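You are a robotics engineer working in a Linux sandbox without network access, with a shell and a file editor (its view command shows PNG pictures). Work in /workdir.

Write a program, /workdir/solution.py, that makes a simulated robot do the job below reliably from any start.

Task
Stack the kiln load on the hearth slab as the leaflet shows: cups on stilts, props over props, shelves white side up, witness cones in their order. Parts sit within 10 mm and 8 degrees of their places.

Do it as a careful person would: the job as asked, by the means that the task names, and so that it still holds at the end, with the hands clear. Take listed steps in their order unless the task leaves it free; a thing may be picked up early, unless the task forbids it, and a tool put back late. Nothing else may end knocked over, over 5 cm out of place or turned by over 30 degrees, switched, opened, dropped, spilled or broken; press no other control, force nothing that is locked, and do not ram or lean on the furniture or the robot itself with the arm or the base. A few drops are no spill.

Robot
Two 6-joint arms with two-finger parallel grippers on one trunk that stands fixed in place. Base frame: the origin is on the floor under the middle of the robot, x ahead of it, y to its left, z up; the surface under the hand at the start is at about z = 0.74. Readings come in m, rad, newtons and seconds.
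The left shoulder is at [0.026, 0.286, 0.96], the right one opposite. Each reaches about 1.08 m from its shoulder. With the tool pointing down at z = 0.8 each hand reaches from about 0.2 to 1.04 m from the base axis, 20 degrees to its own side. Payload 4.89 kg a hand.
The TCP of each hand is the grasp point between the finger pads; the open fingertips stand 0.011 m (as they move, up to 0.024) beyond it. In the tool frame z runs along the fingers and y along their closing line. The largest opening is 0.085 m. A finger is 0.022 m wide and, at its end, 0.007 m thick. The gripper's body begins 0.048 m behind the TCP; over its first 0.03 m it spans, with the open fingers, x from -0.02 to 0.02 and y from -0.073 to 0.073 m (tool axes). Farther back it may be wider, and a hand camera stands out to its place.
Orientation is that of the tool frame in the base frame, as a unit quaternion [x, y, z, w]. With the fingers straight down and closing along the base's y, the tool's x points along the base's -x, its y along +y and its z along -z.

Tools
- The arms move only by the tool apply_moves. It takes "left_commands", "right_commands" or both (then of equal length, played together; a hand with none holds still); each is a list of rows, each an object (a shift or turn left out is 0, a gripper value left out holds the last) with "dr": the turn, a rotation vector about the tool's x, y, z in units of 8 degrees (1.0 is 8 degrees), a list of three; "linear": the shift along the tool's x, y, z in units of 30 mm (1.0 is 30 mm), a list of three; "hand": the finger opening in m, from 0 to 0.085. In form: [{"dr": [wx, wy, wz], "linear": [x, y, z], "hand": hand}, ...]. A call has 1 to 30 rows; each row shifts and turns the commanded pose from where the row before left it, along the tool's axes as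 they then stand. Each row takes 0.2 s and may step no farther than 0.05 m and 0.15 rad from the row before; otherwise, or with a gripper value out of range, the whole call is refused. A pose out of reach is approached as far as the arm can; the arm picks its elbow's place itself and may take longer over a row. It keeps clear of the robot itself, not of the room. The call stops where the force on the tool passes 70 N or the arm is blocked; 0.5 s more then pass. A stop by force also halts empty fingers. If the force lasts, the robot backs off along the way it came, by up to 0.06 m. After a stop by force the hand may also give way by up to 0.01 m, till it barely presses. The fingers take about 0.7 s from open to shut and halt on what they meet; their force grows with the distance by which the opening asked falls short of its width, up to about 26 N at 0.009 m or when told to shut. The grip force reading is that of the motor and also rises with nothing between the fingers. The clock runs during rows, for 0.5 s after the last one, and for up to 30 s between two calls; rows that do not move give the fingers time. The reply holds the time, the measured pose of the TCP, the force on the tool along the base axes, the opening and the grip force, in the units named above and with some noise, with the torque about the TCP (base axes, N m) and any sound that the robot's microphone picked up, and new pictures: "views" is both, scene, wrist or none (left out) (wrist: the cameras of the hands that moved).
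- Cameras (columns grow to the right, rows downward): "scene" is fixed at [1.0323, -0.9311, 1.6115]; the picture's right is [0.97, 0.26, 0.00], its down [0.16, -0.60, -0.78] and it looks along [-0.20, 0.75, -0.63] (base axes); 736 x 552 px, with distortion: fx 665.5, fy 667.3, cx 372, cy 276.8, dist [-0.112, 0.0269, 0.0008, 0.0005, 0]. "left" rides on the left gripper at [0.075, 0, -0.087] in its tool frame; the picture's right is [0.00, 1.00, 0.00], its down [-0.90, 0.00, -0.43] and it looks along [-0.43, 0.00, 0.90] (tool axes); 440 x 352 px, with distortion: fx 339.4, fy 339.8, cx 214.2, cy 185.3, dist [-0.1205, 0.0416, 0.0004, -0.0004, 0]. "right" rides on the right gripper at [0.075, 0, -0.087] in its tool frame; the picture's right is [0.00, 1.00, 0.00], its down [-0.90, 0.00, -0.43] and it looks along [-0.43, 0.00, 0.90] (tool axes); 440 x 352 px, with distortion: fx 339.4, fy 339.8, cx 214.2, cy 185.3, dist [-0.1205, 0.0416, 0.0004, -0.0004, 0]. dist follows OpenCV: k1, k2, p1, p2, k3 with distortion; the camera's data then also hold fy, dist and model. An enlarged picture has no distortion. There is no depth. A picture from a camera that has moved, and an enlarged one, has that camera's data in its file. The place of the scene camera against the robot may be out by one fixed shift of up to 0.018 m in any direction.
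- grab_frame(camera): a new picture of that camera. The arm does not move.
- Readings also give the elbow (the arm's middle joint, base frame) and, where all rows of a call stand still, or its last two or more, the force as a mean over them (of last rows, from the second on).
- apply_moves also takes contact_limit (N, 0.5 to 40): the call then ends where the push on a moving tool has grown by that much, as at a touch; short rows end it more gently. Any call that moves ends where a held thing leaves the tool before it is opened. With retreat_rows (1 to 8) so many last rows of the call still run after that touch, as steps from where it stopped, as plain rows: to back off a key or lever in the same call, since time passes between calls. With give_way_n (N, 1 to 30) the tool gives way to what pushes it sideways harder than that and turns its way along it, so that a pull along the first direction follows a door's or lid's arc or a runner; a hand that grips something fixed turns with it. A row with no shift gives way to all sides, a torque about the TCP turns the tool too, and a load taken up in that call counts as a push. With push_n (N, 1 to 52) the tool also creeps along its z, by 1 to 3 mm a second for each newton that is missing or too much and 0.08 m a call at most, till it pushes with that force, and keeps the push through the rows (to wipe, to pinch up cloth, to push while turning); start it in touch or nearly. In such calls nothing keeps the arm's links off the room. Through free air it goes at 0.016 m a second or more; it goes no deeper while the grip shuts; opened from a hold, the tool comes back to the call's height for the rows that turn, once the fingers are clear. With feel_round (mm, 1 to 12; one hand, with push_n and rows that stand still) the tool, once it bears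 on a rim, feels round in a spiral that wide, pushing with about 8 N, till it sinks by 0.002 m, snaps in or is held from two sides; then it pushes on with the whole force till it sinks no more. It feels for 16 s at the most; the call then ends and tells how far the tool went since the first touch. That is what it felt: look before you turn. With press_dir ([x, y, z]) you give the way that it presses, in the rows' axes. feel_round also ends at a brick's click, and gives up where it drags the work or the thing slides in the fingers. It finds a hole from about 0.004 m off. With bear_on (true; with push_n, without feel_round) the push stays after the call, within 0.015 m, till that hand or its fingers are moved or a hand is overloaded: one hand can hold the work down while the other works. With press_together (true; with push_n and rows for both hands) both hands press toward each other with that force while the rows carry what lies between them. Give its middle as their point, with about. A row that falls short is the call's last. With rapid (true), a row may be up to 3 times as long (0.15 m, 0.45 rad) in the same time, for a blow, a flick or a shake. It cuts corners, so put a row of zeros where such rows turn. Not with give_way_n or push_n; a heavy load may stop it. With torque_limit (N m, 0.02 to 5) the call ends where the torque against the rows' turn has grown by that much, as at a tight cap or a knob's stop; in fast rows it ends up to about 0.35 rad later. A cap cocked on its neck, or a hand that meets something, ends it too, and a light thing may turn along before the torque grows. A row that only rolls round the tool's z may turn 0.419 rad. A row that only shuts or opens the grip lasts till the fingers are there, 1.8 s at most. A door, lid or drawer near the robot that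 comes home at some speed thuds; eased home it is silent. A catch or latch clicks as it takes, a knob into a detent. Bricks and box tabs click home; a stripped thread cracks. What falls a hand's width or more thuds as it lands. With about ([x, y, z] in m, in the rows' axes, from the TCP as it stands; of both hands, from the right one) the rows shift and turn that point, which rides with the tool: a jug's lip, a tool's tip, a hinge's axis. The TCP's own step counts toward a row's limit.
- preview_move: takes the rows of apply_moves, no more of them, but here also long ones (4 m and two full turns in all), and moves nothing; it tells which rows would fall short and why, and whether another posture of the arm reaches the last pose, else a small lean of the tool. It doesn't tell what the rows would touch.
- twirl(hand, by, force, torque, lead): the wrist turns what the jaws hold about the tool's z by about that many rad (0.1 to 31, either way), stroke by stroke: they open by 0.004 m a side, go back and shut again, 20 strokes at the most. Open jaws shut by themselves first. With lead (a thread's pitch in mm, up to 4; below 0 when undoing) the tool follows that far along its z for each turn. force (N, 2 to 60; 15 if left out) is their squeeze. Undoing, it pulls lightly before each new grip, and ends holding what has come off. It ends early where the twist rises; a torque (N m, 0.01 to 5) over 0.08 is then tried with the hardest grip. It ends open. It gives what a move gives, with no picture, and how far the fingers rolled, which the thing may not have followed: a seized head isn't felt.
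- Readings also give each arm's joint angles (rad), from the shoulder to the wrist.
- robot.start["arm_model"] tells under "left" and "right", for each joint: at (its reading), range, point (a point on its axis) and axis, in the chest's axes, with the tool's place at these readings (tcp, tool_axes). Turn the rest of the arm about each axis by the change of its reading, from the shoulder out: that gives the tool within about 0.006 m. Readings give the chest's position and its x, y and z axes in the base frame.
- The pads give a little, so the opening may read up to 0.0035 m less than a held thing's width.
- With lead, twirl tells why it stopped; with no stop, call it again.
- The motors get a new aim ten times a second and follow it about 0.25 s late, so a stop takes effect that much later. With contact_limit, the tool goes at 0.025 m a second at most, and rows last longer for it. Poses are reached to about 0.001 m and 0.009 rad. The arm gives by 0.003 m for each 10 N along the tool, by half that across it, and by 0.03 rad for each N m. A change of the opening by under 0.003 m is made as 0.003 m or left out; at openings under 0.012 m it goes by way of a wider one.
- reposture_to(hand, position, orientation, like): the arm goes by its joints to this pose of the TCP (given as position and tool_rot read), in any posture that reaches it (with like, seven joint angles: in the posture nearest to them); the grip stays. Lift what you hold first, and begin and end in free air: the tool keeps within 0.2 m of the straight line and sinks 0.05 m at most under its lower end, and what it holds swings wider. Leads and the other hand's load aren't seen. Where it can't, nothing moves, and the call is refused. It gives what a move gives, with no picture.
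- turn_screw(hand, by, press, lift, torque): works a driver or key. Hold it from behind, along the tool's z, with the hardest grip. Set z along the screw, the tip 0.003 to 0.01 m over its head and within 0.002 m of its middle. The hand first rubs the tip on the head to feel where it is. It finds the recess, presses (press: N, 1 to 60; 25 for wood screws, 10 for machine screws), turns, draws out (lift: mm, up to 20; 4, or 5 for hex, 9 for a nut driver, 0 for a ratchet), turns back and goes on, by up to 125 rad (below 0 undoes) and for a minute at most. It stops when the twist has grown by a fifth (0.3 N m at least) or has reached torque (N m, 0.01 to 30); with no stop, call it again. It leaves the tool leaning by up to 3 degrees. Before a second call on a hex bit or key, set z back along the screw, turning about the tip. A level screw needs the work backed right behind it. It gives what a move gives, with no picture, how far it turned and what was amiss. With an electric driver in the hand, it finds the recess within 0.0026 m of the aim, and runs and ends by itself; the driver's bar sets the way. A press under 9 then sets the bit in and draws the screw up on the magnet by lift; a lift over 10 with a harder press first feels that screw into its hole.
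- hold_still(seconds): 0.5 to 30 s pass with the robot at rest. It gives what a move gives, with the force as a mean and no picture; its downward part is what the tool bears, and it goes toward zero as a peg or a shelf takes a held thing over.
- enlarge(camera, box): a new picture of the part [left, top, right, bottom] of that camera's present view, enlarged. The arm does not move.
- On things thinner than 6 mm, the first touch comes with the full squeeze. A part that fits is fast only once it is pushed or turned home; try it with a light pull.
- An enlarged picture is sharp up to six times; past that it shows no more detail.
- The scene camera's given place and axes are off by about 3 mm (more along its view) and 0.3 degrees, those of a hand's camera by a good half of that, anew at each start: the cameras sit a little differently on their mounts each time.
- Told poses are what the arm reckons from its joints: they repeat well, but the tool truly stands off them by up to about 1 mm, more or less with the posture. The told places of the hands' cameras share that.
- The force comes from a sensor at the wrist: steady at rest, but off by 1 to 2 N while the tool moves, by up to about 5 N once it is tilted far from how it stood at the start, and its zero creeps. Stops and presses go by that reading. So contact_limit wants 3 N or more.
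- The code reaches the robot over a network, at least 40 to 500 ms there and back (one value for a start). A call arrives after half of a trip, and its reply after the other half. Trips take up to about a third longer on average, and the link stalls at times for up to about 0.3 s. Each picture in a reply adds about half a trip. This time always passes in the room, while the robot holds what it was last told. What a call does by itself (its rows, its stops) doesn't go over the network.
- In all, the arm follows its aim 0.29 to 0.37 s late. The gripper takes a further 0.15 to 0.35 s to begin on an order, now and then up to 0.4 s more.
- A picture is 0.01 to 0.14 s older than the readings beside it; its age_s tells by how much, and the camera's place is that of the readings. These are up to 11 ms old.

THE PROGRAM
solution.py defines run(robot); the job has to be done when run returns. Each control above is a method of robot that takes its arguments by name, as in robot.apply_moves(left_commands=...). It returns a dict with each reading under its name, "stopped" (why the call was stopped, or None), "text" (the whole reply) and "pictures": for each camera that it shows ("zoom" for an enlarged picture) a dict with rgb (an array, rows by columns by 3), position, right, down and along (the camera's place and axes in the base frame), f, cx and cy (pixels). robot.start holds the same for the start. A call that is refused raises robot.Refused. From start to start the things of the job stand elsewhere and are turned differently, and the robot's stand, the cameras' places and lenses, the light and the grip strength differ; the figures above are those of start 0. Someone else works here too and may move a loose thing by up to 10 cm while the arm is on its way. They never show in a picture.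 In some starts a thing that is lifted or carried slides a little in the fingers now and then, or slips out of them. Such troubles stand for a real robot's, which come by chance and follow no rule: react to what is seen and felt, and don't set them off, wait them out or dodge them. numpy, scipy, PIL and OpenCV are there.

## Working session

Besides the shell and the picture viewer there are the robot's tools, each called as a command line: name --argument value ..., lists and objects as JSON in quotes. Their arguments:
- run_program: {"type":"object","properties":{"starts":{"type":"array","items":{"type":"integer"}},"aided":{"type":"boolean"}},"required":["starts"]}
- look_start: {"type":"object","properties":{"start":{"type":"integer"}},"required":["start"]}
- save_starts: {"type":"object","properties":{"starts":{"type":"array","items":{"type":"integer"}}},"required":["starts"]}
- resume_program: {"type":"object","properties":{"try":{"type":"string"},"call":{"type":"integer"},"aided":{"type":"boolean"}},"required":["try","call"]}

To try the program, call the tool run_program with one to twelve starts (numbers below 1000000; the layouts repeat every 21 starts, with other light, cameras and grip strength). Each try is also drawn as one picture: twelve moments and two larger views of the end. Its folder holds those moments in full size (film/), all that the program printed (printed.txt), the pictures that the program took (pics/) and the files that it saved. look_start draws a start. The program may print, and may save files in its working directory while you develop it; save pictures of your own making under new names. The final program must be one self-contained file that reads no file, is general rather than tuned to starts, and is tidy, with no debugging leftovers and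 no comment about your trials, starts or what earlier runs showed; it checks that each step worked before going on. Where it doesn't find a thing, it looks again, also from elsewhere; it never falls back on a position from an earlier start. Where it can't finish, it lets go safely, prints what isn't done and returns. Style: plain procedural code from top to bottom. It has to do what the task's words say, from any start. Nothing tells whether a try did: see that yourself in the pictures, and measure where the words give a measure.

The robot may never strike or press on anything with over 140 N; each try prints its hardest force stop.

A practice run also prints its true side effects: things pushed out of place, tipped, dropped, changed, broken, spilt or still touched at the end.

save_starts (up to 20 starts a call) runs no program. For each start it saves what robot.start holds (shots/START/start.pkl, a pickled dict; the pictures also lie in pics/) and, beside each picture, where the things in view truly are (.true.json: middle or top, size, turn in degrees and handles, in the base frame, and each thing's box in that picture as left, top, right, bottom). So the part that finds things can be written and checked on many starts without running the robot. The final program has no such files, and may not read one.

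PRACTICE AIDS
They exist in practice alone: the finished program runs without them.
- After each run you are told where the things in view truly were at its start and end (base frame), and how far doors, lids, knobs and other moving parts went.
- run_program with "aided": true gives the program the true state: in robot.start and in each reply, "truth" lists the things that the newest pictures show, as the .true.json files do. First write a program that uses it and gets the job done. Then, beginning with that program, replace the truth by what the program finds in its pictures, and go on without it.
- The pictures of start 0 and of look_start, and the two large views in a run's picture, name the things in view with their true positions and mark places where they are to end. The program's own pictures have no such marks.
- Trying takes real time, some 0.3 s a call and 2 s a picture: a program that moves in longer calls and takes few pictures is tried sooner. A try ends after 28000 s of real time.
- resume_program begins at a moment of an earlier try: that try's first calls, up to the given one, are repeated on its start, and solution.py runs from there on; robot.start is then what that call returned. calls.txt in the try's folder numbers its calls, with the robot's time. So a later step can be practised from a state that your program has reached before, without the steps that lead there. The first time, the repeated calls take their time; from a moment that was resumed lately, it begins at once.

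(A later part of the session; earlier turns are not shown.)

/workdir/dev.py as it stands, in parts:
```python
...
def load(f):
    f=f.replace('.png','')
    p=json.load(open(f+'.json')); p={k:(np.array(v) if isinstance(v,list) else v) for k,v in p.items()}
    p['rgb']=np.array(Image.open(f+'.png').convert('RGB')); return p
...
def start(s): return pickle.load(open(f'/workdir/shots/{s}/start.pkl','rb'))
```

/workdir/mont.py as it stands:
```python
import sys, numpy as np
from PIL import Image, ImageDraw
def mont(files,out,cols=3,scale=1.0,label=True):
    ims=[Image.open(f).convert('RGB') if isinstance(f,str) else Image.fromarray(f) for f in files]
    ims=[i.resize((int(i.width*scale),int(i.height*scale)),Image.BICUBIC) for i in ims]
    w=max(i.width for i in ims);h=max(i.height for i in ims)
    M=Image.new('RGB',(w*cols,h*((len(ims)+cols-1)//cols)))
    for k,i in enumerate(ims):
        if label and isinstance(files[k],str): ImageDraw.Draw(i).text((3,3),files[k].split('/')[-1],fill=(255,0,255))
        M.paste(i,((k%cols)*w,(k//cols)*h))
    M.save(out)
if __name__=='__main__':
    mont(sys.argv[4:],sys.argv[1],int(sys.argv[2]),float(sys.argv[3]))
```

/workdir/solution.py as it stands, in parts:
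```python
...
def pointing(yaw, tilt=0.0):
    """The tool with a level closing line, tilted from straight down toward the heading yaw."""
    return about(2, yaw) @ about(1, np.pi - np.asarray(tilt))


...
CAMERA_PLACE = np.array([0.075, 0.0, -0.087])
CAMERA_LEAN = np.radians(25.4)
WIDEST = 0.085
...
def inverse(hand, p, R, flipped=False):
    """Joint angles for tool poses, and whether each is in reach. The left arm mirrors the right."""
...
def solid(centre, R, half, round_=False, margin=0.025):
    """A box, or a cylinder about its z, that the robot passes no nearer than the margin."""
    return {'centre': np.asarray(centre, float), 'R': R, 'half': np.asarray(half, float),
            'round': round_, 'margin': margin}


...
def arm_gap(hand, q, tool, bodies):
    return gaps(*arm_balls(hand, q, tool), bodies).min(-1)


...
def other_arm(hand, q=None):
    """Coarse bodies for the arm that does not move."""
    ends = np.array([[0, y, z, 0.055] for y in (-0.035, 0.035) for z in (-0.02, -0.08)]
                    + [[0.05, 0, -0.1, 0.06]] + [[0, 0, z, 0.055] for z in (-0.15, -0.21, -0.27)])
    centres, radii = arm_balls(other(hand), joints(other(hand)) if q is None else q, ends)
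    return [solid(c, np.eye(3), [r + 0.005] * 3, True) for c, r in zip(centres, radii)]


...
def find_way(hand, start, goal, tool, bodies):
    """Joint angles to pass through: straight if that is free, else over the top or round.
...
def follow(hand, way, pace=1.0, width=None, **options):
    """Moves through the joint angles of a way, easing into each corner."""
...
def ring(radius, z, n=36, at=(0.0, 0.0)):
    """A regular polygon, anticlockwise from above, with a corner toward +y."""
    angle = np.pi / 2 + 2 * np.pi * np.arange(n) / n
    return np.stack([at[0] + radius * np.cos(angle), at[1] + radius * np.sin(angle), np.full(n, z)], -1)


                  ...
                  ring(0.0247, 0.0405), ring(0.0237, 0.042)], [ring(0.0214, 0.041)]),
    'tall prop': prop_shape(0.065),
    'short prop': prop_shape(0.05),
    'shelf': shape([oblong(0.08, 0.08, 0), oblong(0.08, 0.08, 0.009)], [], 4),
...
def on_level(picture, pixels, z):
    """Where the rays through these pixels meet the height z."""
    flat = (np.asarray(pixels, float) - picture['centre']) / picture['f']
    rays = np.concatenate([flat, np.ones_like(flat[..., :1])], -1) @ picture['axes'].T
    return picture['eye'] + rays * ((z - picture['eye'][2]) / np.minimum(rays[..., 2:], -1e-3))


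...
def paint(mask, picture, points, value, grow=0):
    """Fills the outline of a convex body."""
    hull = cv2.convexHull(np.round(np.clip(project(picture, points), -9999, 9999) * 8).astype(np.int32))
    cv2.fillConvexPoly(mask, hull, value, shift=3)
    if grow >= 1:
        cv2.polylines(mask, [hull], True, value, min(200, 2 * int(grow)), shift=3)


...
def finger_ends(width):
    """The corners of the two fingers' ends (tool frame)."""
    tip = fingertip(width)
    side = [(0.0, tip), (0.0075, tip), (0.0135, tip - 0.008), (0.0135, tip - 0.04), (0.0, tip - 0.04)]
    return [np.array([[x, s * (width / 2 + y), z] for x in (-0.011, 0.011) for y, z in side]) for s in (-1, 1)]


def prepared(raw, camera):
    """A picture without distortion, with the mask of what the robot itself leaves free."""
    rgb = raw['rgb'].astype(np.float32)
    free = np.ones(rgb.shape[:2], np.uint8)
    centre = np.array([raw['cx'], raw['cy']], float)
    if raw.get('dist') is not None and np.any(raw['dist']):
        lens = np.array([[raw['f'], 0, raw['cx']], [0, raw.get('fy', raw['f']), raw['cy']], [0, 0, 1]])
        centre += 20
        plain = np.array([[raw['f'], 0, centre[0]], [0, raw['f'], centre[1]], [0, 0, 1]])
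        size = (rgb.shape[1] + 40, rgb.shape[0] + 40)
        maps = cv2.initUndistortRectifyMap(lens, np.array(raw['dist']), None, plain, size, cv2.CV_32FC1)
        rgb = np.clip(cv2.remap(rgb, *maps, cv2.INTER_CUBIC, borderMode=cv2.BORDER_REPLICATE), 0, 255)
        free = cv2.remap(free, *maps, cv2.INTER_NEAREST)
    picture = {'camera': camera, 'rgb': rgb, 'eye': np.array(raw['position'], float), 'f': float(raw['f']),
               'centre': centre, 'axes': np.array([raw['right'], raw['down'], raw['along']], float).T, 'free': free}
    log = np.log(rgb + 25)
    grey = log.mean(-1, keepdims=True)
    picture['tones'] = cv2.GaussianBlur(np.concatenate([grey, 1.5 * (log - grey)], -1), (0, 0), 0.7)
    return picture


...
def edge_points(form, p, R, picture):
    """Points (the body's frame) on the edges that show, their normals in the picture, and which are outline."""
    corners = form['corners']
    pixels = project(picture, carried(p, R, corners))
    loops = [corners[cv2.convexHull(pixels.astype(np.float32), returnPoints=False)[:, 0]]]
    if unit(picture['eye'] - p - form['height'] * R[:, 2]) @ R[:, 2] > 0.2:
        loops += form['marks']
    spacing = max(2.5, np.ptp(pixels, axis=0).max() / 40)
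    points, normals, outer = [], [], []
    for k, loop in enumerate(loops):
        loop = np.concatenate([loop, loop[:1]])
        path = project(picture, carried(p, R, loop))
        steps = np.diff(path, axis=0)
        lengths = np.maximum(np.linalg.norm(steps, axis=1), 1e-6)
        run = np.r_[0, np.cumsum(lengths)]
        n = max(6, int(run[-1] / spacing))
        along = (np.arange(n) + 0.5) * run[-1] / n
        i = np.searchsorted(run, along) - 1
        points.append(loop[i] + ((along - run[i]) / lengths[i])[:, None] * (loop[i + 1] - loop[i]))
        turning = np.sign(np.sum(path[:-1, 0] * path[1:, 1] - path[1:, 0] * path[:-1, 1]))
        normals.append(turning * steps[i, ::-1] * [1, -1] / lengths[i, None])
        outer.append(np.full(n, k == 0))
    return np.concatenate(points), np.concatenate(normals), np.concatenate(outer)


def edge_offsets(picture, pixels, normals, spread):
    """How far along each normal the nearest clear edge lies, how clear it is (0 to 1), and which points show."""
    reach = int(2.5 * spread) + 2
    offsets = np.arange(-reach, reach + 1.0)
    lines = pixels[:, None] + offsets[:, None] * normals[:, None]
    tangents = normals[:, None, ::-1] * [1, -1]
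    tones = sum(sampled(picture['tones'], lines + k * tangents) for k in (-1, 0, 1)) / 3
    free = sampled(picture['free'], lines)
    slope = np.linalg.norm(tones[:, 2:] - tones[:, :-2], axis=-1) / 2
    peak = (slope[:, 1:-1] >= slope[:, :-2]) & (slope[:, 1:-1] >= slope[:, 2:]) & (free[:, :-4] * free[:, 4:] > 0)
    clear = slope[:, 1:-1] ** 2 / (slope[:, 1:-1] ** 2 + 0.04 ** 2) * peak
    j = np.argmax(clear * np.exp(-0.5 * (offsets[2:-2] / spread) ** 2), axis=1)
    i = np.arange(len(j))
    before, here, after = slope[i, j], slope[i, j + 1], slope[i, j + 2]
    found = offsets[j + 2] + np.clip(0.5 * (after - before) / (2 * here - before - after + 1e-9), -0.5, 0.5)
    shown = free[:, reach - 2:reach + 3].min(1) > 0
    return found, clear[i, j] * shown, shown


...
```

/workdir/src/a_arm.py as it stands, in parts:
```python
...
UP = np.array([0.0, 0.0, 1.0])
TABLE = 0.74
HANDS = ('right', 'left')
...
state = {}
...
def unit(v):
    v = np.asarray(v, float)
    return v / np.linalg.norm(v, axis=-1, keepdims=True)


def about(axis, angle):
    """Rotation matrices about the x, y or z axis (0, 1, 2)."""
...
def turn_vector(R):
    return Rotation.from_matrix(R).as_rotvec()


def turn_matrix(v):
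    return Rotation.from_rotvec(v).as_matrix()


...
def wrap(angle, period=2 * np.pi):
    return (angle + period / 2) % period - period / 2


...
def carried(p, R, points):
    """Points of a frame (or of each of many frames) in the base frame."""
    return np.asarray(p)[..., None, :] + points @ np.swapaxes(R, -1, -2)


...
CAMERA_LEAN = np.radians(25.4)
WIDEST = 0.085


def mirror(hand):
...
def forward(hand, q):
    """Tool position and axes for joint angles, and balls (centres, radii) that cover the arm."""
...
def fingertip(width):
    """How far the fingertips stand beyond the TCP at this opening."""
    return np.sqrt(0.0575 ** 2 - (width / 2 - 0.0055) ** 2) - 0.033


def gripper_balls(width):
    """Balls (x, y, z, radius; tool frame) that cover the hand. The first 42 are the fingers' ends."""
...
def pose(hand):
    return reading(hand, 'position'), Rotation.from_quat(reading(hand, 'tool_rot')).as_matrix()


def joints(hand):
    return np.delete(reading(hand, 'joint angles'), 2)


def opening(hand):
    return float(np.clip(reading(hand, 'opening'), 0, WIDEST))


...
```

View /workdir/tmp/m.png

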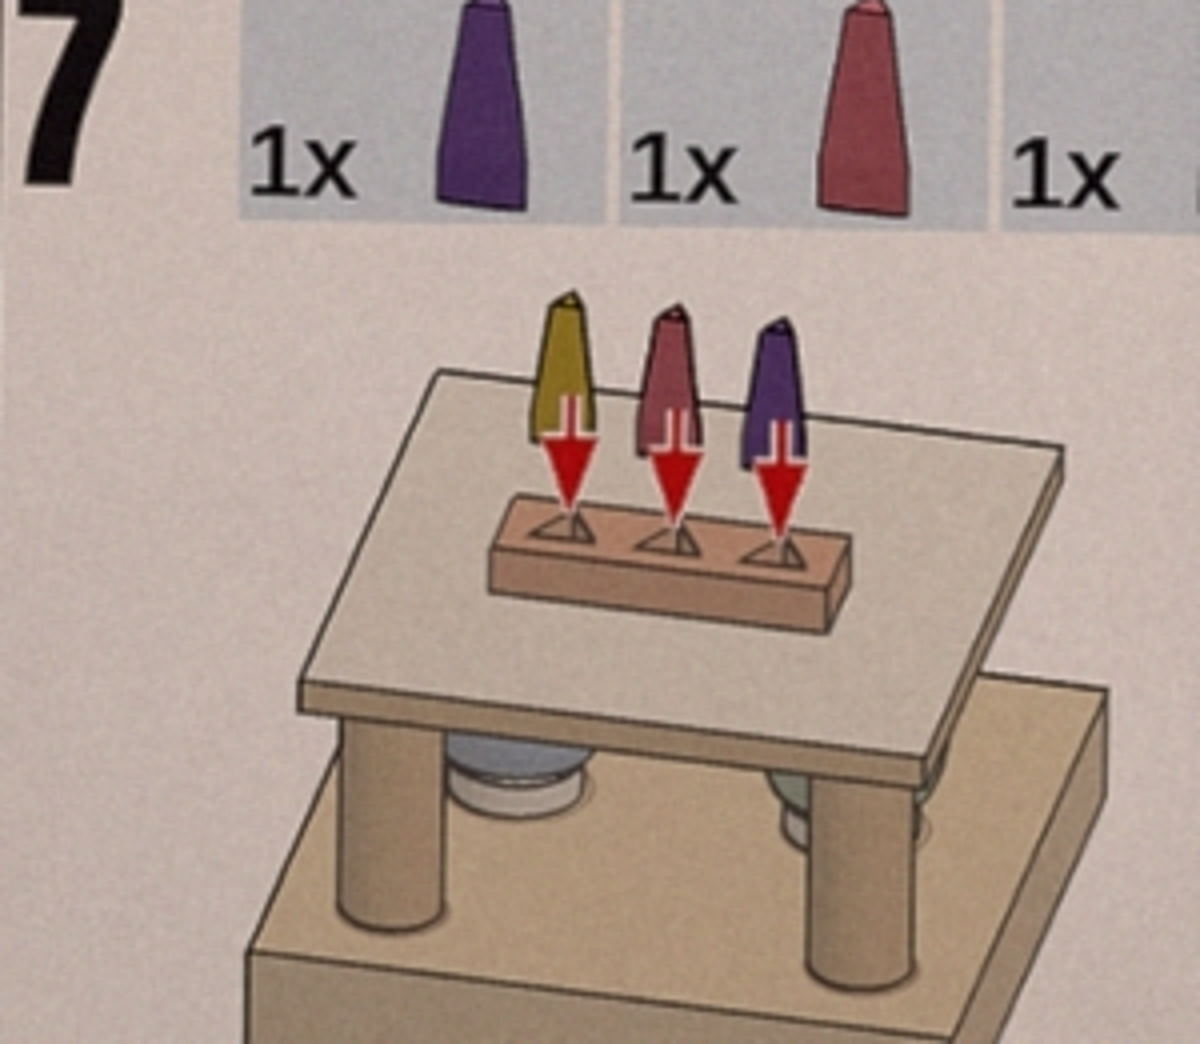

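```bash
cd /workdir && python3 - <<'E'
import cv2, numpy as np
H=cv2.getPerspectiveTransform(np.float32([[300,682],[924,757],[1063,446],[439,370]]),np.float32([[-80,-80],[80,-80],[80,80],[-80,80]]))
print(cv2.perspectiveTransform(np.float32([[[490,592],[828,633],[851,579]]]),H))
E
```

```text
[[[-43.610878  -25.013508 ]
  [ 43.075577  -25.105724 ]
  [ 42.803352    2.5917773]]]
```

```bash
cd /workdir && df -h . | tail -1 && du -sh runs && cat runs/022_start0/calls.txt | head -8 && cat runs/022_start0/pics/003_zoom.json && cat runs/022_start0/pics/002_right.json && cat fake.py | head -50 && python3 - <<'E'
from dev import *
st=start(0); print(st.keys()); print({k:(v if k!='rgb' else v.shape) for k,v in st['pictures']['right'].items()})
E
```

```text
/dev/vda        252G  1.8G   80G   3% /
290M	runs
1 2.7 s apply_moves
2 2.8 s grab_frame
3 2.9 s enlarge
4 5.5 s apply_moves
5 5.6 s grab_frame
6 5.7 s enlarge
7 9.1 s apply_moves
8 9.2 s grab_frame
{"position": [0.7491, -0.3806, 1.0204], "right": [-0.6948, 0.7193, 0.0012], "down": [0.3966, 0.3818, 0.8348], "along": [0.5999, 0.5804, -0.5505], "f": 641.4, "cx": 221.2, "cy": 206.3, "age_s": 0.026}{"position": [0.7493, -0.3806, 1.0202], "right": [-0.6951, 0.7189, 0.0014], "down": [0.3968, 0.3821, 0.8346], "along": [0.5994, 0.5806, -0.5509], "f": 339.4, "cx": 214.2, "cy": 185.3, "fy": 339.8, "dist": [-0.1205, 0.0416, 0.0004, -0.0004, 0], "model": "radial", "age_s": 0.052}import solution as S, pickle, time, numpy as np
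np.set_printoptions(precision=3,suppress=True,linewidth=200)
from scipy.spatial.transform import Rotation
class Fake:
    def __init__(s,d): s.start=d; s.r=dict(d)
    def apply_moves(s,views=None,**k):
        for h in S.HANDS:
            if h+'_commands' in k:
                p=np.array(s.r[h+'_position']);R=Rotation.from_quat(s.r[h+'_tool_rot']).as_matrix()
                for row in k[h+'_commands']:
                    p=p+R@np.array(row['linear'])*.03; R=R@S.turn_matrix(np.array(row['dr'])*np.radians(8))
                q,ok=S.inverse(h,p,R); s.r=dict(s.r)
                s.r[h+'_position']=p; s.r[h+'_tool_rot']=Rotation.from_matrix(R).as_quat(); s.r[h+'_joint angles']=np.insert(q,2,0)
                print(h,len(k[h+'_commands']),p,q,S.arm_gap(h,q,S.gripper_balls(.085),S.room()))
        return s.r
for s in (0,42,18,11,5):
    t=time.time(); d=pickle.load(open(f'shots/{s}/start.pkl','rb')); S.noted(d); print('start gap',S.arm_gap('left',S.joints('left'),S.gripper_balls(.085),S.room()),S.joints('left'))
    S.run(Fake(d)); print(time.time()-t)
dict_keys(['stopped', 'text', 't', 'left_position', 'left_tool_rot', 'left_force', 'left_ft_torque', 'left_opening', 'left_grip_force', 'left_joint angles', 'left_elbow', 'right_position', 'right_tool_rot', 'right_force', 'right_ft_torque', 'right_opening', 'right_grip_force', 'right_joint angles', 'right_elbow', 'chest position', 'chest axes', 'pictures', 'arm_model'])
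{'position': array([ 0.51  , -0.2141,  1.1271]), 'right': array([-0.0011,  1.    , -0.0001]), 'down': array([0.9029, 0.001 , 0.4298]), 'along': array([ 0.4298,  0.0003, -0.9029]), 'f': 339.4, 'cx': 214.2, 'cy': 185.3, 'fy': 339.8, 'dist': array([-0.1205,  0.0416,  0.0004, -0.0004,  0.    ]), 'model': 'radial', 'age_s': 0.05, 'rgb': (352, 440, 3)}
```

```bash
cd /workdir && python3 - <<'E'
from dev import *
from scipy.spatial.transform import Rotation
for s in [0,1,2,3,5,9,18,21,42,2100,999999]:
    st=start(s); o=[]
    for h in ('left','right'):
        p=st['pictures'][h]; R=Rotation.from_quat(st[h+'_tool_rot']).as_matrix()
        o.append((((p['position']-st[h+'_position'])@R).round(4),(p['along']@R).round(4),(p['right']@R).round(3),p['f'],p['cx'],p['cy']))
    print(s,*o[0],'|',*o[1])
E
```

```text
0 [ 0.0756 -0.0004 -0.0881] [-0.4305 -0.0001  0.9025] [0. 1. 0.] 339.4 214.2 185.3 | [ 0.0752 -0.0006 -0.0874] [-0.4298  0.0003  0.9029] [0.001 1.    0.   ] 339.4 214.2 185.3
1 [ 0.0743 -0.0003 -0.0884] [-0.4303 -0.0014  0.9026] [-0.     1.     0.001] 339.4 214.2 185.3 | [ 0.0741 -0.0003 -0.0874] [-0.4287 -0.0007  0.9035] [0.001 1.    0.001] 339.4 214.2 185.3
2 [ 0.0756 -0.0011 -0.0885] [-0.4294  0.0017  0.9031] [ 0.001  1.    -0.002] 339.4 214.2 185.3 | [ 0.0755 -0.0008 -0.0878] [-0.4299  0.0014  0.9029] [ 0.001  1.    -0.001] 339.4 214.2 185.3
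3 [ 0.0744  0.0005 -0.0879] [-0.4295 -0.0003  0.9031] [-0.  1.  0.] 339.4 214.2 185.3 | [ 0.0744  0.0004 -0.0874] [-0.43    0.0008  0.9028] [-0.     1.    -0.001] 339.4 214.2 185.3
5 [ 0.0748 -0.0009 -0.0879] [-0.43   -0.0011  0.9029] [-0.001  1.     0.001] 339.4 214.2 185.3 | [ 0.0749 -0.0009 -0.0876] [-0.4314 -0.0014  0.9022] [-0.001  1.     0.001] 339.4 214.2 185.3
9 [ 0.0757 -0.0002 -0.0881] [-0.431  -0.0015  0.9023] [-0.002  1.     0.001] 339.4 214.2 185.3 | [ 0.0752 -0.0006 -0.0876] [-0.4297 -0.0001  0.903 ] [-0.  1.  0.] 339.4 214.2 185.3
18 [ 0.0761  0.0004 -0.0881] [-0.4299 -0.001   0.9028] [0.001 1.    0.002] 339.4 214.2 185.3 | [ 0.076   0.0003 -0.0876] [-0.4297 -0.0008  0.9029] [0.001 1.    0.002] 339.4 214.2 185.3
21 [ 0.0744 -0.0006 -0.0881] [-0.43   -0.0002  0.9028] [-0.  1.  0.] 339.4 214.2 185.3 | [ 0.0747 -0.0005 -0.0876] [-0.4302  0.0002  0.9027] [-0.  1. -0.] 339.4 214.2 185.3
42 [ 0.0754 -0.0008 -0.0883] [-0.4296  0.0006  0.9031] [ 0.  1. -0.] 339.4 214.2 185.3 | [ 0.0754 -0.001  -0.0875] [-0.4301  0.0014  0.9028] [ 0.001  1.    -0.001] 339.4 214.2 185.3
2100 [ 0.0748  0.001  -0.0883] [-0.43    0.0004  0.9029] [0.001 1.    0.   ] 339.4 214.2 185.3 | [ 0.0747  0.0011 -0.0876] [-0.4287  0.0008  0.9035] [ 0.001  1.    -0.   ] 339.4 214.2 185.3
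999999 [ 0.0742 -0.0006 -0.0883] [-0.4302  0.0011  0.9027] [ 0.     1.    -0.001] 339.4 214.2 185.3 | [ 0.0743 -0.0008 -0.0877] [-0.4306  0.0021  0.9026] [ 0.001  1.    -0.002] 339.4 214.2 185.3
```

```bash
cd /workdir && cp src/b_sight.py tmp/b_sight_old.py && cat > src/b_sight.py <<'E'


# ---------------------------------------------------------------- shapes

def ring(radius, z, n=36, at=(0.0, 0.0)):
    """A regular polygon, anticlockwise from above, with a corner toward +y."""
    angle = np.pi / 2 + 2 * np.pi * np.arange(n) / n
    return np.stack([at[0] + radius * np.cos(angle), at[1] + radius * np.sin(angle), np.full(n, z)], -1)


def oblong(x, y, z):
    return np.array([[x, y, z], [-x, y, z], [-x, -y, z], [x, -y, z]])


def shape(levels, marks=(), folds=0):
    """A convex body on z = 0, the outlines on its faces, and how many turns of it look alike (0: all)."""
    corners = np.concatenate(levels)
    return {'corners': corners, 'marks': list(marks), 'folds': folds,
            'rough': np.concatenate([level[::max(1, len(level) // 12)] for level in (levels[0], levels[-1])]),
            'height': corners[:, 2].max(), 'radius': np.hypot(corners[:, 0], corners[:, 1]).max()}


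def block_shape(x, y, height, marks=(), folds=1):
    low, high = oblong(x, y, 0), oblong(x, y, height)
    faces = [high, low[::-1]] + [np.array([low[i - 1], low[i], high[i], high[i - 1]]) for i in range(4)]
    return shape([low, high], faces + list(marks), folds)


def prop_shape(height):
    return shape([ring(0.0122, 0), ring(0.013, 0.001), ring(0.013, height - 0.001), ring(0.0122, height)],
                 [ring(0.0126, height), ring(0.006, height), ring(0.0126, 0)[::-1], ring(0.006, 0)[::-1]])


PROP_SPOTS = [(0.0, 0.0605), (-0.06, -0.06), (0.06, -0.06)]
STILT_SPOTS = [(-0.0435, 0.0075), (0.0435, 0.0075)]
SOCKETS = [(-0.027, 0.0), (0.0, 0.0), (0.027, 0.0)]
CONE_FOOT, CONE_TOP, SOCKET, SOCKET_DEPTH = 0.00924, 0.0048, 0.0103, 0.0095
PINS = ring(0.0136, 0.011, 3)
SHAPES = {
    'slab': block_shape(0.09, 0.09, 0.03, [ring(0.0146, 0.03, at=spot) for spot in PROP_SPOTS]),
    'stilt': shape([ring(0.017, 0), ring(0.017, 0.009)], [ring(0.017, 0.009)], 3),
    'cup': shape([ring(0.0205, 0), ring(0.0223, 0.005), ring(0.0237, 0.012), ring(0.0247, 0.025),
                  ring(0.0247, 0.0405), ring(0.0237, 0.042)], [ring(0.0214, 0.041)]),
    'tall prop': prop_shape(0.065),
    'short prop': prop_shape(0.05),
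    'shelf': block_shape(0.08, 0.08, 0.009, folds=4),
    'holder': block_shape(0.043, 0.0135, 0.0125, [ring(SOCKET, 0.0125, 3, spot) for spot in SOCKETS]),
    'cone': shape([ring(CONE_FOOT, 0, 3), ring(CONE_FOOT, 0.0095, 3), ring(CONE_TOP, 0.0398, 3)],
                  [ring(CONE_TOP, 0.0398, 3)], 3),
    'dish': shape([ring(0.0226, 0), ring(0.0268, 0.006), ring(0.0285, 0.013), ring(0.0292, 0.0198),
                   ring(0.0282, 0.0213)], [ring(0.0258, 0.0203)]),
    'rack': block_shape(0.056, 0.0625, 0.044, folds=2),
    'shelf edge': block_shape(0.0045, 0.08, 0.001, folds=2),
    'leaflet': block_shape(0.21, 0.15, 0.002),
}

# Hue (degrees), saturation and brightness, each from and to, once the table is made a plain grey of 1.
COLOURS = {
    'terracotta': (8, 29, 0.25, 9, 0, 9), 'tan': (29, 44, 0.3, 9, 0, 9), 'yellow': (42, 68, 0.3, 9, 0, 9),
    'green': (80, 170, 0.14, 9, 0, 9), 'blue': (195, 232, 0.25, 9, 0, 9), 'purple': (240, 295, 0.17, 9, 0, 9),
    'pink': (315, 367, 0.17, 9, 0, 9), 'cream': (22, 58, 0.11, 0.42, 1.1, 9),
    'white': (0, 360, -9, 0.16, 1.2, 9), 'black': (0, 360, -9, 9, -9, 0.5), 'grey': (0, 360, -9, 0.2, 0.45, 1.45),
}


# ---------------------------------------------------------------- pictures

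def project(picture, points):
    local = (points - picture['eye']) @ picture['axes']
    return picture['f'] * local[..., :2] / np.maximum(local[..., 2:], 0.005) + picture['centre']


def on_level(picture, pixels, z):
    """Where the rays through these pixels meet the height z."""
    flat = (np.asarray(pixels, float) - picture['centre']) / picture['f']
    rays = np.concatenate([flat, np.ones_like(flat[..., :1])], -1) @ picture['axes'].T
    return picture['eye'] + rays * ((z - picture['eye'][2]) / np.minimum(rays[..., 2], -1e-3))[..., None]


def sampled(image, pixels):
    flat = np.clip(pixels, -9999, 9999).astype(np.float32).reshape(-1, pixels.shape[-2], 2)
    values = cv2.remap(image, flat[..., 0], flat[..., 1], cv2.INTER_LINEAR, borderMode=cv2.BORDER_CONSTANT)
    return values.reshape(pixels.shape[:-1] + image.shape[2:])


def paint(mask, picture, points, value, grow=0):
    """Fills the outline of a convex body."""
    hull = cv2.convexHull(np.round(np.clip(project(picture, points), -9999, 9999) * 8).astype(np.int32))
    cv2.fillConvexPoly(mask, hull, value, shift=3)
    if grow >= 1:
        cv2.polylines(mask, [hull], True, value, min(200, 2 * int(grow)), shift=3)


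def paint_balls(mask, picture, centres, radii, value):
    depths = (centres - picture['eye']) @ picture['axes'][:, 2]
    for pixel, radius, depth in zip(project(picture, centres), radii, depths):
        if depth > radius + 0.005 and np.abs(pixel).max() < 9999:
            cv2.circle(mask, (int(pixel[0]), int(pixel[1])), int(picture['f'] * radius / depth) + 1, value, -1)


def finger_ends(width):
    """The corners of the two fingers' ends (tool frame)."""
    tip = fingertip(width)
    side = [(0.0, tip), (0.0075, tip), (0.0135, tip - 0.008), (0.0135, tip - 0.04), (0.0, tip - 0.04)]
    return [np.array([[x, s * (width / 2 + y), z] for x in (-0.011, 0.011) for y, z in side]) for s in (-1, 1)]


def hide_robot(picture):
    for hand in HANDS:
        p, R = pose(hand)
        balls = gripper_balls(opening(hand))[42:]
        if hand == picture['camera']:
            balls = balls[balls[:, 2] > -0.066]
        else:
            paint_balls(picture['free'], picture, *forward(hand, joints(hand))[2:], 0)
        paint_balls(picture['free'], picture, carried(p, R, balls[:, :3]), balls[:, 3] + 0.002, 0)
        for corners in finger_ends(opening(hand)):
            points = carried(p, R, corners)
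            depth = ((points - picture['eye']) @ picture['axes'][:, 2]).min()
            if depth > 0.02:
                paint(picture['free'], picture, points, 0, 0.002 * picture['f'] / depth)


def table_colour(picture):
    """The colour of the bare table in a picture, or None where too little of it shows."""
    pixels = np.stack(np.mgrid[:picture['free'].shape[1]:4, :picture['free'].shape[0]:4], -1)
    points = on_level(picture, pixels, TABLE)
    rgb = sampled(picture['rgb'], pixels)
    bare = (sampled(picture['free'], pixels) > 0) & on_table(points) & (rgb.min(-1) > 0.6 * rgb.max(-1))
    rgb = rgb[bare & ~hidden(picture['eye'], points + 0.001 * UP, thing_bodies())]
    if len(rgb) < 300:
        return None
    grey = rgb.mean(1)
    return np.median(rgb[np.abs(grey / np.percentile(grey, 40) - 1) < 0.15], axis=0)


def prepared(raw, camera):
    """A picture without distortion, with the mask of what the robot itself leaves free."""
    rgb = raw['rgb'].astype(np.float32)
    inside = np.ones(rgb.shape[:2], np.uint8)
    centre = np.array([raw['cx'], raw['cy']], float)
    whole = raw.get('dist') is not None and np.any(raw['dist'])
    if whole:
        lens = np.array([[raw['f'], 0, raw['cx']], [0, raw.get('fy', raw['f']), raw['cy']], [0, 0, 1]])
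        centre += BORDER
        plain = np.array([[raw['f'], 0, centre[0]], [0, raw['f'], centre[1]], [0, 0, 1]])
        size = (rgb.shape[1] + 2 * BORDER, rgb.shape[0] + 2 * BORDER)
        maps = cv2.initUndistortRectifyMap(lens, np.array(raw['dist']), None, plain, size, cv2.CV_32FC1)
        rgb = np.clip(cv2.remap(rgb, *maps, cv2.INTER_CUBIC, borderMode=cv2.BORDER_REPLICATE), 0, 255)
        inside = cv2.remap(inside, *maps, cv2.INTER_NEAREST)
    picture = {'camera': camera, 'rgb': rgb, 'eye': np.array(raw['position'], float), 'f': float(raw['f']),
               'centre': centre, 'axes': np.array([raw['right'], raw['down'], raw['along']], float).T,
               'inside': inside, 'free': inside.copy(), 'tool': pose(camera), 'maps': {}}
    hide_robot(picture)
    grey = table_colour(picture) if whole else None
    if grey is not None:
        state['grey'][camera] = grey
    picture['hsv'] = cv2.cvtColor(cv2.GaussianBlur(rgb, (0, 0), 0.6) / np.float32(state['grey'][camera]),
                                  cv2.COLOR_RGB2HSV)
    log = np.log(rgb + 25)
    light = log.mean(-1, keepdims=True)
    picture['tones'] = cv2.GaussianBlur(np.concatenate([light, 1.5 * (log - light)], -1), (0, 0), 0.7)
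    return picture


def colour_map(picture, colour):
    """How well each pixel has the colour, from 0 to 1."""
    if colour not in picture['maps']:
        def band(x, low, high, soft):
            return np.clip(np.minimum(x - low, high - x) / soft + 0.5, 0, 1)
        first, last, dull, rich, dark, bright = COLOURS[colour]
        hue, saturation, value = np.moveaxis(picture['hsv'], -1, 0)
        found = band(saturation, dull, rich, 0.08) * band(value, dark, bright, 0.2)
        if last - first < 360:
            found *= band(wrap(hue - (first + last) / 2, 360), (first - last) / 2, (last - first) / 2, 4)
        picture['maps'][colour] = found.astype(np.float32)
    return picture['maps'][colour]


def hidden(eye, points, bodies):
    """Which points have one of the bodies, taken as a box, between them and the eye."""
    covered = np.zeros(points.shape[:-1], bool)
    for body in bodies:
        start, rays = (eye - body['centre']) @ body['R'], (points - eye) @ body['R'] + 1e-9
        half = body['half'] * ([0.9, 0.9, 1] if body['round'] else 1)
        a, b = (-half - start) / rays, (half - start) / rays
        enter, leave = np.minimum(a, b).max(-1), np.maximum(a, b).min(-1)
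        covered |= (enter < leave) & (enter < 0.99) & (leave > 0)
    return covered


# ---------------------------------------------------------------- finding shapes by their colour

COMPASS = ring(1, 0, 16)[:, :2]


def likeness(form, colour, p, R, picture, bodies):
    """For poses of a shape: how much more of the colour lies within its outline than round it, and how much shows."""
    corners = carried(p, R, form['rough'])
    pixels = project(picture, corners)
    middle = pixels.mean(-2, keepdims=True)
    rim = np.take_along_axis(pixels, (pixels @ COMPASS.T).argmax(-2)[..., None], -2)
    sides = np.roll(rim, -1, -2) - rim
    spokes = np.concatenate([rim + share * sides for share in (0.17, 0.5, 0.83)], -2) - middle
    lengths = np.tile(np.linalg.norm(sides, axis=-1), 3) + 1e-3
    normals = np.concatenate([sides] * 3, -2)[..., ::-1] * [1, -1] / lengths[..., None]
    inner, deep, outer = (middle + spokes * 0.8, middle + spokes * 0.4, middle + spokes * 1.15 + 1.5 * normals)
    weights = lengths / lengths.sum(-1, keepdims=True) * sampled(picture['free'], inner)
    image = colour_map(picture, colour)
    around = np.where(sampled(picture['free'], outer) > 0, sampled(image, outer), 0.25)
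    found = 0.7 * sampled(image, inner) + 0.3 * sampled(image, deep) - 0.8 * around
    shown = weights.sum(-1)
    probes = (corners[..., ::max(1, corners.shape[-2] // 8), :] * 2 + corners.mean(-2, keepdims=True)) / 3
    return (found * weights).sum(-1) / (shown + 1e-6), shown * (1 - hidden(picture['eye'], probes, bodies).mean(-1))


def support(form, colour, p, R, pictures, bodies):
    """The likeness over all the pictures that show the poses well."""
    total, weight = 0.0, 0.3
    for picture in pictures:
        found, shown = likeness(form, colour, p, R, picture, bodies)
        total, weight = total + found * shown ** 3, weight + shown ** 3
    return total / weight


def search(form, colour, pictures, bodies, level=TABLE, lean=np.eye(3), most=6):
    """The likeliest places, turns and supports of a shape that rests at that level, leaning like that."""
    chance = np.random.default_rng(0)
    corners = form['rough'] @ lean.T
    middle, size = corners.mean(0), np.ptp(corners, axis=0)[:2].max() / 2
    rest = level - corners[:, 2].min()

    def poses(x):
        turn = about(2, x[:, 2])
        return np.c_[x[:, :2], np.full(len(x), rest)] - turn @ (middle * [1, 1, 0]), turn @ lean

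    spots = np.concatenate([on_level(picture, np.argwhere(colour_map(picture, colour) * picture['free'] > 0.6)[:, ::-1],
                                     rest + middle[2])[:, :2] for picture in pictures])
    spots = np.unique(np.round(spots[on_table(spots)] / 0.004), axis=0) * 0.004
    if len(spots) == 0:
        return []
    x = np.c_[chance.permutation(spots)[np.arange(min(4000, 8 * len(spots))) % len(spots)],
              chance.uniform(-np.pi, np.pi, min(4000, 8 * len(spots)))]
    for reach in (0.4, 0.3, 0.2, 0.12, 0.08, 0.05, 0.0):
        scores = support(form, colour, *poses(x), pictures, bodies)
        best = []
        while len(best) < 2 * most and scores.max() > -9:
            k = scores.argmax()
            best.append((x[k], scores[k]))
            scores[np.linalg.norm(x[:, :2] - x[k, :2], axis=1) < min(size, 0.03)] = -9
        x = np.repeat([found for found, _ in best], 40, axis=0)
        x += chance.normal(0, reach, x.shape) * [size, size, 2] * (np.arange(len(x)) % 40 > 0)[:, None]
    p, R = poses(x[::40])
    return [(p[k], R[k], best[k][1]) for k in range(min(most, len(best))) if best[k][1] > 0.1]


# ---------------------------------------------------------------- fitting shapes to edges

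def edge_points(form, p, R, picture):
    """Points (the body's frame) on the edges that show, their normals in the picture, and which are outline."""
    corners = form['corners']
    pixels = project(picture, carried(p, R, corners))
    loops = [corners[cv2.convexHull(pixels.astype(np.float32), returnPoints=False)[:, 0]]]
    eye = (picture['eye'] - p) @ R
    loops += [loop for loop in form['marks']
              if unit(eye - loop[0]) @ unit(np.cross(loop[1] - loop[0], loop[2] - loop[1])) > 0.2]
    spacing = max(2.5, min(np.ptp(pixels, axis=0).max(), 440) / 40)
    points, normals, outer = [], [], []
    for k, loop in enumerate(loops):
        loop = np.concatenate([loop, loop[:1]])
        path = project(picture, carried(p, R, loop))
        steps = np.diff(path, axis=0)
        lengths = np.maximum(np.linalg.norm(steps, axis=1), 1e-6)
        run = np.r_[0, np.cumsum(lengths)]
        n = int(np.clip(run[-1] / spacing, 6, 600))
        along = (np.arange(n) + 0.5) * run[-1] / n
        i = np.searchsorted(run, along) - 1
        depths = np.maximum((carried(p, R, loop) - picture['eye']) @ picture['axes'][:, 2], 0.005)
        share = (along - run[i]) / lengths[i]
        share = share * depths[i] / (share * depths[i] + (1 - share) * depths[i + 1])
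        points.append(loop[i] + share[:, None] * (loop[i + 1] - loop[i]))
        turning = np.sign(np.sum(path[:-1, 0] * path[1:, 1] - path[1:, 0] * path[:-1, 1]))
        normals.append(turning * steps[i, ::-1] * [1, -1] / lengths[i, None])
        outer.append(np.full(n, k == 0))
    return np.concatenate(points), np.concatenate(normals), np.concatenate(outer)


def edge_offsets(picture, pixels, normals, spread, outer, colour):
    """How far along each normal the nearest clear edge lies, how clear it is (0 to 1), and which points show."""
    reach = int(2.5 * spread) + 2
    offsets = np.arange(-reach, reach + 1.0)
    lines = pixels[:, None] + offsets[:, None] * normals[:, None]
    tangents = normals[:, None, ::-1] * [1, -1]
    tones = sum(sampled(picture['tones'], lines + k * tangents) for k in (-1, 0, 1)) / 3
    free = sampled(picture['free'], lines)
    slope = np.linalg.norm(tones[:, 2:] - tones[:, :-2], axis=-1) / 2
    peak = (slope[:, 1:-1] >= slope[:, :-2]) & (slope[:, 1:-1] >= slope[:, 2:]) & (free[:, :-4] * free[:, 4:] > 0)
    clear = slope[:, 1:-1] ** 2 / (slope[:, 1:-1] ** 2 + 0.04 ** 2) * peak
    liked = clear * np.exp(-0.5 * (offsets[2:-2] / spread) ** 2)
    if colour:
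        has = sampled(colour_map(picture, colour), lines)
        liked *= np.where(outer[:, None], 0.15 + np.clip(has[:, :-4] - has[:, 4:], 0, 1), 1)
    i, j = np.arange(len(pixels)), liked.argmax(1)
    before, here, after = slope[i, j], slope[i, j + 1], slope[i, j + 2]
    found = offsets[j + 2] + np.clip(0.5 * (after - before) / (2 * here - before - after + 1e-9), -0.5, 0.5)
    return found, clear[i, j], free[:, reach - 2:reach + 3].min(1) > 0


def fit(form, colour, p, R, pictures, slack, bodies=(), play=0.003, frame=np.eye(3)):
    """Moves a shape, which is off by about the play, onto its edges in the pictures.

    slack: how far it may shift along, and turn about, the axes of the frame. Also gives the share of
    its visible edges that were found, and the largest share of its edges that a picture shows.
    """
    p0, R0 = p, R
    stiffness = 1 / np.maximum(slack, 1e-6) ** 2
    for narrowing in (1, 1, 0.7, 0.5, 0.35, 0.25, 0.15, 0.1, 0.05, 0.05):
        H = np.diag(stiffness)
        g = -stiffness * np.r_[(p - p0) @ frame, turn_vector(R @ R0.T) @ frame]
        good, seen, visible = 0.0, 0, 0.0
        for picture in pictures:
            points, normals, outer = edge_points(form, p, R, picture)
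            arms = points @ R.T
            pixels = project(picture, p + arms)
            depth = np.maximum((p + arms - picture['eye']) @ picture['axes'][:, 2], 0.005)
            spread = np.clip(narrowing * play * picture['f'] / np.median(depth), 1.2, 40)
            found, clear, shown = edge_offsets(picture, pixels, normals, spread, outer, colour)
            shown &= ~hidden(picture['eye'], p + arms, bodies)
            clear = clear * shown
            lean = -np.sum(normals * (pixels - picture['centre']), axis=1)
            push = np.c_[picture['f'] * normals, lean] @ picture['axes'].T / depth[:, None]
            J = np.c_[push @ frame, np.cross(arms, push) @ frame]
            weight = clear / (1 + (found / spread) ** 2) ** 2 / spread ** 2 * min(1, 60 / (shown.sum() + 1))
            H += J.T @ (J * weight[:, None])
            g += J.T @ (found * weight)
            good += np.sum(clear * np.exp(-0.5 * (found / 1.5) ** 2))
            seen, visible = seen + shown.sum(), max(visible, shown.mean())
        step = np.linalg.solve(H, g)
        p, R = p + frame @ step[:3], turn_matrix(frame @ step[3:]) @ R
    return p, R, good / max(seen, 1), visible
E
python3 - <<'E'
import re
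s=open('/workdir/src/a_arm.py').read()
s=s.replace("WIDEST = 0.085\n","WIDEST = 0.085\nBORDER = 20\n")
open('/workdir/src/a_arm.py','w').write(s)
E
```

```text
(no output)
```

```bash
cd /workdir && cat > src/c_world.py <<'E'


# ---------------------------------------------------------------- the room and the things in it

BENCH = about(2, -np.pi / 4)
LEAFLET_LEAN = about(0, np.radians(62))
ON_EDGE = about(1, np.pi / 2)
# The shape and the colour of each thing.
KINDS = {
    'leaflet': ('leaflet', 'white'), 'slab': ('slab', 'cream'), 'rack': ('rack', 'tan'),
    'first shelf': ('shelf', None), 'second shelf': ('shelf', None),
    'first stilt': ('stilt', 'white'), 'second stilt': ('stilt', 'white'),
    'blue cup': ('cup', 'blue'), 'green cup': ('cup', 'green'),
    'holder': ('holder', 'terracotta'), 'dish': ('dish', 'terracotta'),
    'first tall prop': ('tall prop', 'tan'), 'second tall prop': ('tall prop', 'tan'),
    'third tall prop': ('tall prop', 'tan'),
    'first short prop': ('short prop', 'black'), 'second short prop': ('short prop', 'black'),
    'third short prop': ('short prop', 'black'),
    'yellow cone': ('cone', 'yellow'), 'pink cone': ('cone', 'pink'), 'purple cone': ('cone', 'purple'),
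}


def kind(name):
    return KINDS[name][0]


def form_of(name):
    return SHAPES[kind(name)]


def on_table(points, inset=0.0):
    """Which points lie over the part of the table that this job takes up."""
    local = points[..., :2] @ BENCH[:2, :2]
    return (np.abs(local - [0.6, 0.53]) < [0.48 - inset, 0.41 - inset]).all(-1)


def room(wary=True):
    """The table, the wall, the shelving beside the left arm, and the robot's own trunk."""
    return [solid(BENCH @ [0.9, 0.53, TABLE - 0.1], BENCH, [0.78, 0.41, 0.1], margin=0.02),
            solid(BENCH @ [0.5, 1.06, 1.2], BENCH, [1.5, 0.1, 1.2]),
            solid(BENCH @ [-0.45 if wary else -0.505, 0.79, 1.0], BENCH, [0.5, 0.2, 1.0], margin=0.012),
            solid([-0.09, 0, 1.1], np.eye(3), [0.035, 0.035, 0.45], True),
            solid([-0.05, 0, 1.65], np.eye(3), [0.12, 0.13, 0.15]),
            solid([0.0, 0, 0.7], np.eye(3), [0.17, 0.53, 0.1])]


def body_of(name, p, R):
    form = form_of(name)
    half = np.abs(form['corners']).max(0) * [1, 1, 0.5]
    if kind(name) == 'leaflet':
        return dict(solid(p - R[:, 2] * 0.04, R, half + [0.005, 0.005, 0.042]), name=name)
    if form['folds'] in (0, 3):
        half[:2] = form['radius']
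    if kind(name) == 'stilt':
        half[2] += 0.002
    return dict(solid(p + R[:, 2] * half[2], R, half, form['folds'] in (0, 3), 0.02), name=name)


def thing_bodies(but=(), places=None):
    places = state['places'] if places is None else places
    return [body_of(name, *place) for name, place in places.items() if name not in but]


def obstacles(hand, but=(), places=None, wary=True):
    return room(wary) + other_arm(hand) + state['clutter'] + thing_bodies(but, places)
E
cat > src/z_dev.py <<'E'


import pickle, time
np.set_printoptions(precision=4, suppress=True, linewidth=200)
_noted = noted
LOG = []


def noted(reply):
    LOG.append({k: (v if k != 'pictures' else sorted(v)) for k, v in reply.items() if k not in ('arm_model',)})
    if 'leant' in reply.get('text', '') or reply.get('stopped'):
        print('   call', len(LOG) - 1, reply.get('stopped'), [l for l in reply['text'].split('\n') if 'leant' in l])
    return _noted(reply)


_run = run


def run(robot):
    try:
        _run(robot)
    finally:
        pickle.dump(LOG, open('log.pkl', 'wb'))
        pickle.dump({k: state.get(k) for k in ('places', 'clutter')}, open('state.pkl', 'wb'))
        print('cpu', round(time.process_time(), 1))
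E
cat > src/z_t.py <<'E'


TUCKED = np.array([0.0, -1.3, 2.1, 0.8, 1.57, 0.0])


def viewpoint(hand, target, distance_, bodies, slope=70, side=None):
    yaw, tilt = (a.ravel() for a in np.meshgrid(np.radians(np.arange(0, 360, 15)), np.radians(np.arange(-45, 36, 10))))
    R = pointing(yaw, tilt)
    sight = R @ about(1, -CAMERA_LEAN + 0.1) @ UP
    p = target - distance_ * sight - R @ CAMERA_PLACE
    q, ok = inverse(hand, p, R)
    ok &= q[:, 2] > 0.35
    cost = 0.3 * np.abs(q - joints(hand)).sum(1) + 3 * np.abs(np.arcsin(-sight[:, 2]) - np.radians(slope))
    for k in np.argsort(cost):
        if ok[k] and arm_gap(hand, q[k], gripper_balls(WIDEST), bodies) > 0.03:
            return q[k]


def run(robot):
    state.update(robot=robot, places={}, clutter=[], grey={})
    noted(robot.start)
    blanket = [solid(BENCH @ [0.62, 0.82, 0.88], BENCH, [0.3, 0.12, 0.16]), solid(BENCH @ [0.85, 0.62, 0.82], BENCH, [0.15, 0.2, 0.1]),
               solid(BENCH @ [0.6, 0.53, 0.76], BENCH, [0.48, 0.41, 0.06])]
    way = find_way('left', joints('left'), TUCKED, gripper_balls(WIDEST), obstacles('left') + blanket)
    print(np.array(way))
    follow('left', way)
    for a, b, slope in SURVEY:
        q = viewpoint('right', BENCH @ [a, b, TABLE], 0.46, obstacles('right') + blanket, slope)
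        print(q, forward('right', q)[0])
        way = find_way('right', joints('right'), q, gripper_balls(WIDEST), obstacles('right') + blanket)
        follow('right', way, views='wrist')


SURVEY = [(0.82, 0.36, 80), (0.9, 0.6, 65), (0.62, 0.62, 80), (0.62, 0.7, 50), (0.3, 0.66, 70), (0.3, 0.4, 80), (0.55, 0.36, 75)]
E
cat > build.sh <<'E'
#!/bin/bash
# build.sh parts...
cd /workdir; for f in "$@"; do cat src/$f.py; done > solution.py
E
chmod +x build.sh; ./build.sh a_arm b_sight c_world z_t z_dev
cat > fake.py <<'E'
import solution as S, pickle, time, numpy as np, sys
from scipy.spatial.transform import Rotation
class Fake:
    def __init__(s,d): s.start=d; s.r=dict(d)
    def apply_moves(s,views=None,**k):
        for h in S.HANDS:
            if h+'_commands' in k:
                p=np.array(s.r[h+'_position']);R=Rotation.from_quat(s.r[h+'_tool_rot']).as_matrix()
                for row in k[h+'_commands']:
                    p=p+R@np.array(row['linear'])*.03; R=R@S.turn_matrix(np.array(row['dr'])*np.radians(8))
                q,ok=S.inverse(h,p,R); s.r=dict(s.r)
                s.r[h+'_position']=p; s.r[h+'_tool_rot']=Rotation.from_matrix(R).as_quat(); s.r[h+'_joint angles']=np.insert(q,2,0)
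        return s.r
for s in map(int,sys.argv[1:]):
    t=time.time(); d=pickle.load(open(f'shots/{s}/start.pkl','rb')); S.noted(d); print(s,'start gap',S.arm_gap('left',S.joints('left'),S.gripper_balls(.085),S.room()),S.arm_gap('left',S.joints('left'),S.gripper_balls(.085),S.room(False)),S.joints('left'))
    S._run(Fake(d)); print(time.time()-t)
E
python3 fake.py 0 42 5 15 18
```

```text
0 start gap 0.012390012382854913 0.014190381777698068 [ 0.25  -0.134  1.957  1.82   1.569  0.25 ]
[[ 0.25  -0.134  1.957  1.82   1.569  0.25 ]
 [ 0.    -1.3    2.1    0.8    1.57   0.   ]]
[-0.0429  0.6358  0.8343  1.3849  1.5519  0.2181] [ 0.7867 -0.3125  1.0918]
[0.0947 0.78   0.792  1.8327 1.5953 0.0915] [ 0.8939 -0.2121  1.0537]
[0.3397 0.7512 0.7183 1.5565 1.5776 0.0776] [ 0.7708 -0.0284  1.0779]
[0.3953 0.7014 0.9277 1.8888 1.6053 0.129 ] [0.7723 0.0134 1.0537]
[0.708  0.753  0.7148 1.5536 1.5868 0.1837] [0.5838 0.1997 1.0779]
[0.6276 0.5661 0.9132 1.2188 1.5439 0.1005] [0.5058 0.0769 1.095 ]
[0.2589 0.284  1.3549 1.5545 1.5485 0.2579] [ 0.5941 -0.1344  1.0918]
0.04583883285522461
42 start gap 0.01661788564011029 0.016617885640110346 [ 0.098 -0.3    2.098  1.799  1.571  0.098]
[[ 0.098 -0.3    2.098  1.799  1.571  0.098]
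 [ 0.    -1.3    2.1    0.8    1.57   0.   ]]
[-0.0528  0.6298  0.8437  1.3863  1.5754 -0.0526] [ 0.785  -0.3253  1.0918]
[ 0.0186  0.7607  0.8243  1.8394  1.5084 -0.2352] [ 0.8996 -0.2553  1.0537]
[ 0.2959  0.7396  0.738   1.5626  1.5511 -0.2268] [ 0.7818 -0.0549  1.0779]
[ 0.3164  0.6769  0.9684  1.9018  1.5175 -0.2004] [ 0.789  -0.0268  1.0537]
[ 0.664   0.7287  0.7572  1.5725  1.5602 -0.1209] [0.6012 0.177  1.0779]
[ 0.6549  0.5762  0.8974  1.2139  1.6045 -0.1261] [0.5038 0.0795 1.095 ]
[ 0.2468  0.278   1.362   1.5527  1.5721 -0.0149] [ 0.5958 -0.1471  1.0918]
0.04283857345581055
5 start gap -0.02896292781465444 0.006373129240686358 [0.122 0.393 1.407 1.799 1.571 0.122]
[[ 0.122   0.393   1.407   1.799   1.571   0.122 ]
 [ 0.9632 -0.8902  2.1518  1.2623  1.5703  0.9632]
 [ 0.     -1.3     2.1     0.8     1.57    0.    ]]
[-0.0429  0.6358  0.8343  1.3849  1.5519  0.2181] [ 0.7867 -0.3125  1.0918]
[0.0947 0.78   0.792  1.8327 1.5953 0.0915] [ 0.8939 -0.2121  1.0537]
[0.3397 0.7512 0.7183 1.5565 1.5776 0.0776] [ 0.7708 -0.0284  1.0779]
[0.3953 0.7014 0.9277 1.8888 1.6053 0.129 ] [0.7723 0.0134 1.0537]
[0.708  0.753  0.7148 1.5536 1.5868 0.1837] [0.5838 0.1997 1.0779]
[0.6276 0.5661 0.9132 1.2188 1.5439 0.1005] [0.5058 0.0769 1.095 ]
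[0.2589 0.284  1.3549 1.5545 1.5485 0.2579] [ 0.5941 -0.1344  1.0918]
0.15603137016296387
15 start gap -0.03449532906356108 -0.00654053658816723 [0.089 0.267 1.504 1.775 1.571 0.089]
[[ 0.089   0.267   1.504   1.775   1.571   0.089 ]
 [ 0.9632 -0.8902  2.1518  1.2623  1.5703  0.9632]
 [ 0.     -1.3     2.1     0.8     1.57    0.    ]]
[-0.0429  0.6358  0.8343  1.3849  1.5519  0.2181] [ 0.7867 -0.3125  1.0918]
[0.0947 0.78   0.792  1.8327 1.5953 0.0915] [ 0.8939 -0.2121  1.0537]
[0.3397 0.7512 0.7183 1.5565 1.5776 0.0776] [ 0.7708 -0.0284  1.0779]
[0.3953 0.7014 0.9277 1.8888 1.6053 0.129 ] [0.7723 0.0134 1.0537]
[0.708  0.753  0.7148 1.5536 1.5868 0.1837] [0.5838 0.1997 1.0779]
[0.6276 0.5661 0.9132 1.2188 1.5439 0.1005] [0.5058 0.0769 1.095 ]
[0.2589 0.284  1.3549 1.5545 1.5485 0.2579] [ 0.5941 -0.1344  1.0918]
0.13327431678771973
18 start gap 0.011565148341220403 0.011565148341220514 [ 0.202 -0.162  2.068  1.904  1.571  0.202]
[[ 0.202 -0.162  2.068  1.904  1.571  0.202]
 [ 0.    -1.3    2.1    0.8    1.57   0.   ]]
[-0.0528  0.6298  0.8437  1.3863  1.5754 -0.0526] [ 0.785  -0.3253  1.0918]
[ 0.0186  0.7607  0.8243  1.8394  1.5084 -0.2352] [ 0.8996 -0.2553  1.0537]
[ 0.2959  0.7396  0.738   1.5626  1.5511 -0.2268] [ 0.7818 -0.0549  1.0779]
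[ 0.3164  0.6769  0.9684  1.9018  1.5175 -0.2004] [ 0.789  -0.0268  1.0537]
[ 0.664   0.7287  0.7572  1.5725  1.5602 -0.1209] [0.6012 0.177  1.0779]
[ 0.6549  0.5762  0.8974  1.2139  1.6045 -0.1261] [0.5038 0.0795 1.095 ]
[ 0.2468  0.278   1.362   1.5527  1.5721 -0.0149] [ 0.5958 -0.1471  1.0918]
0.04270458221435547
```

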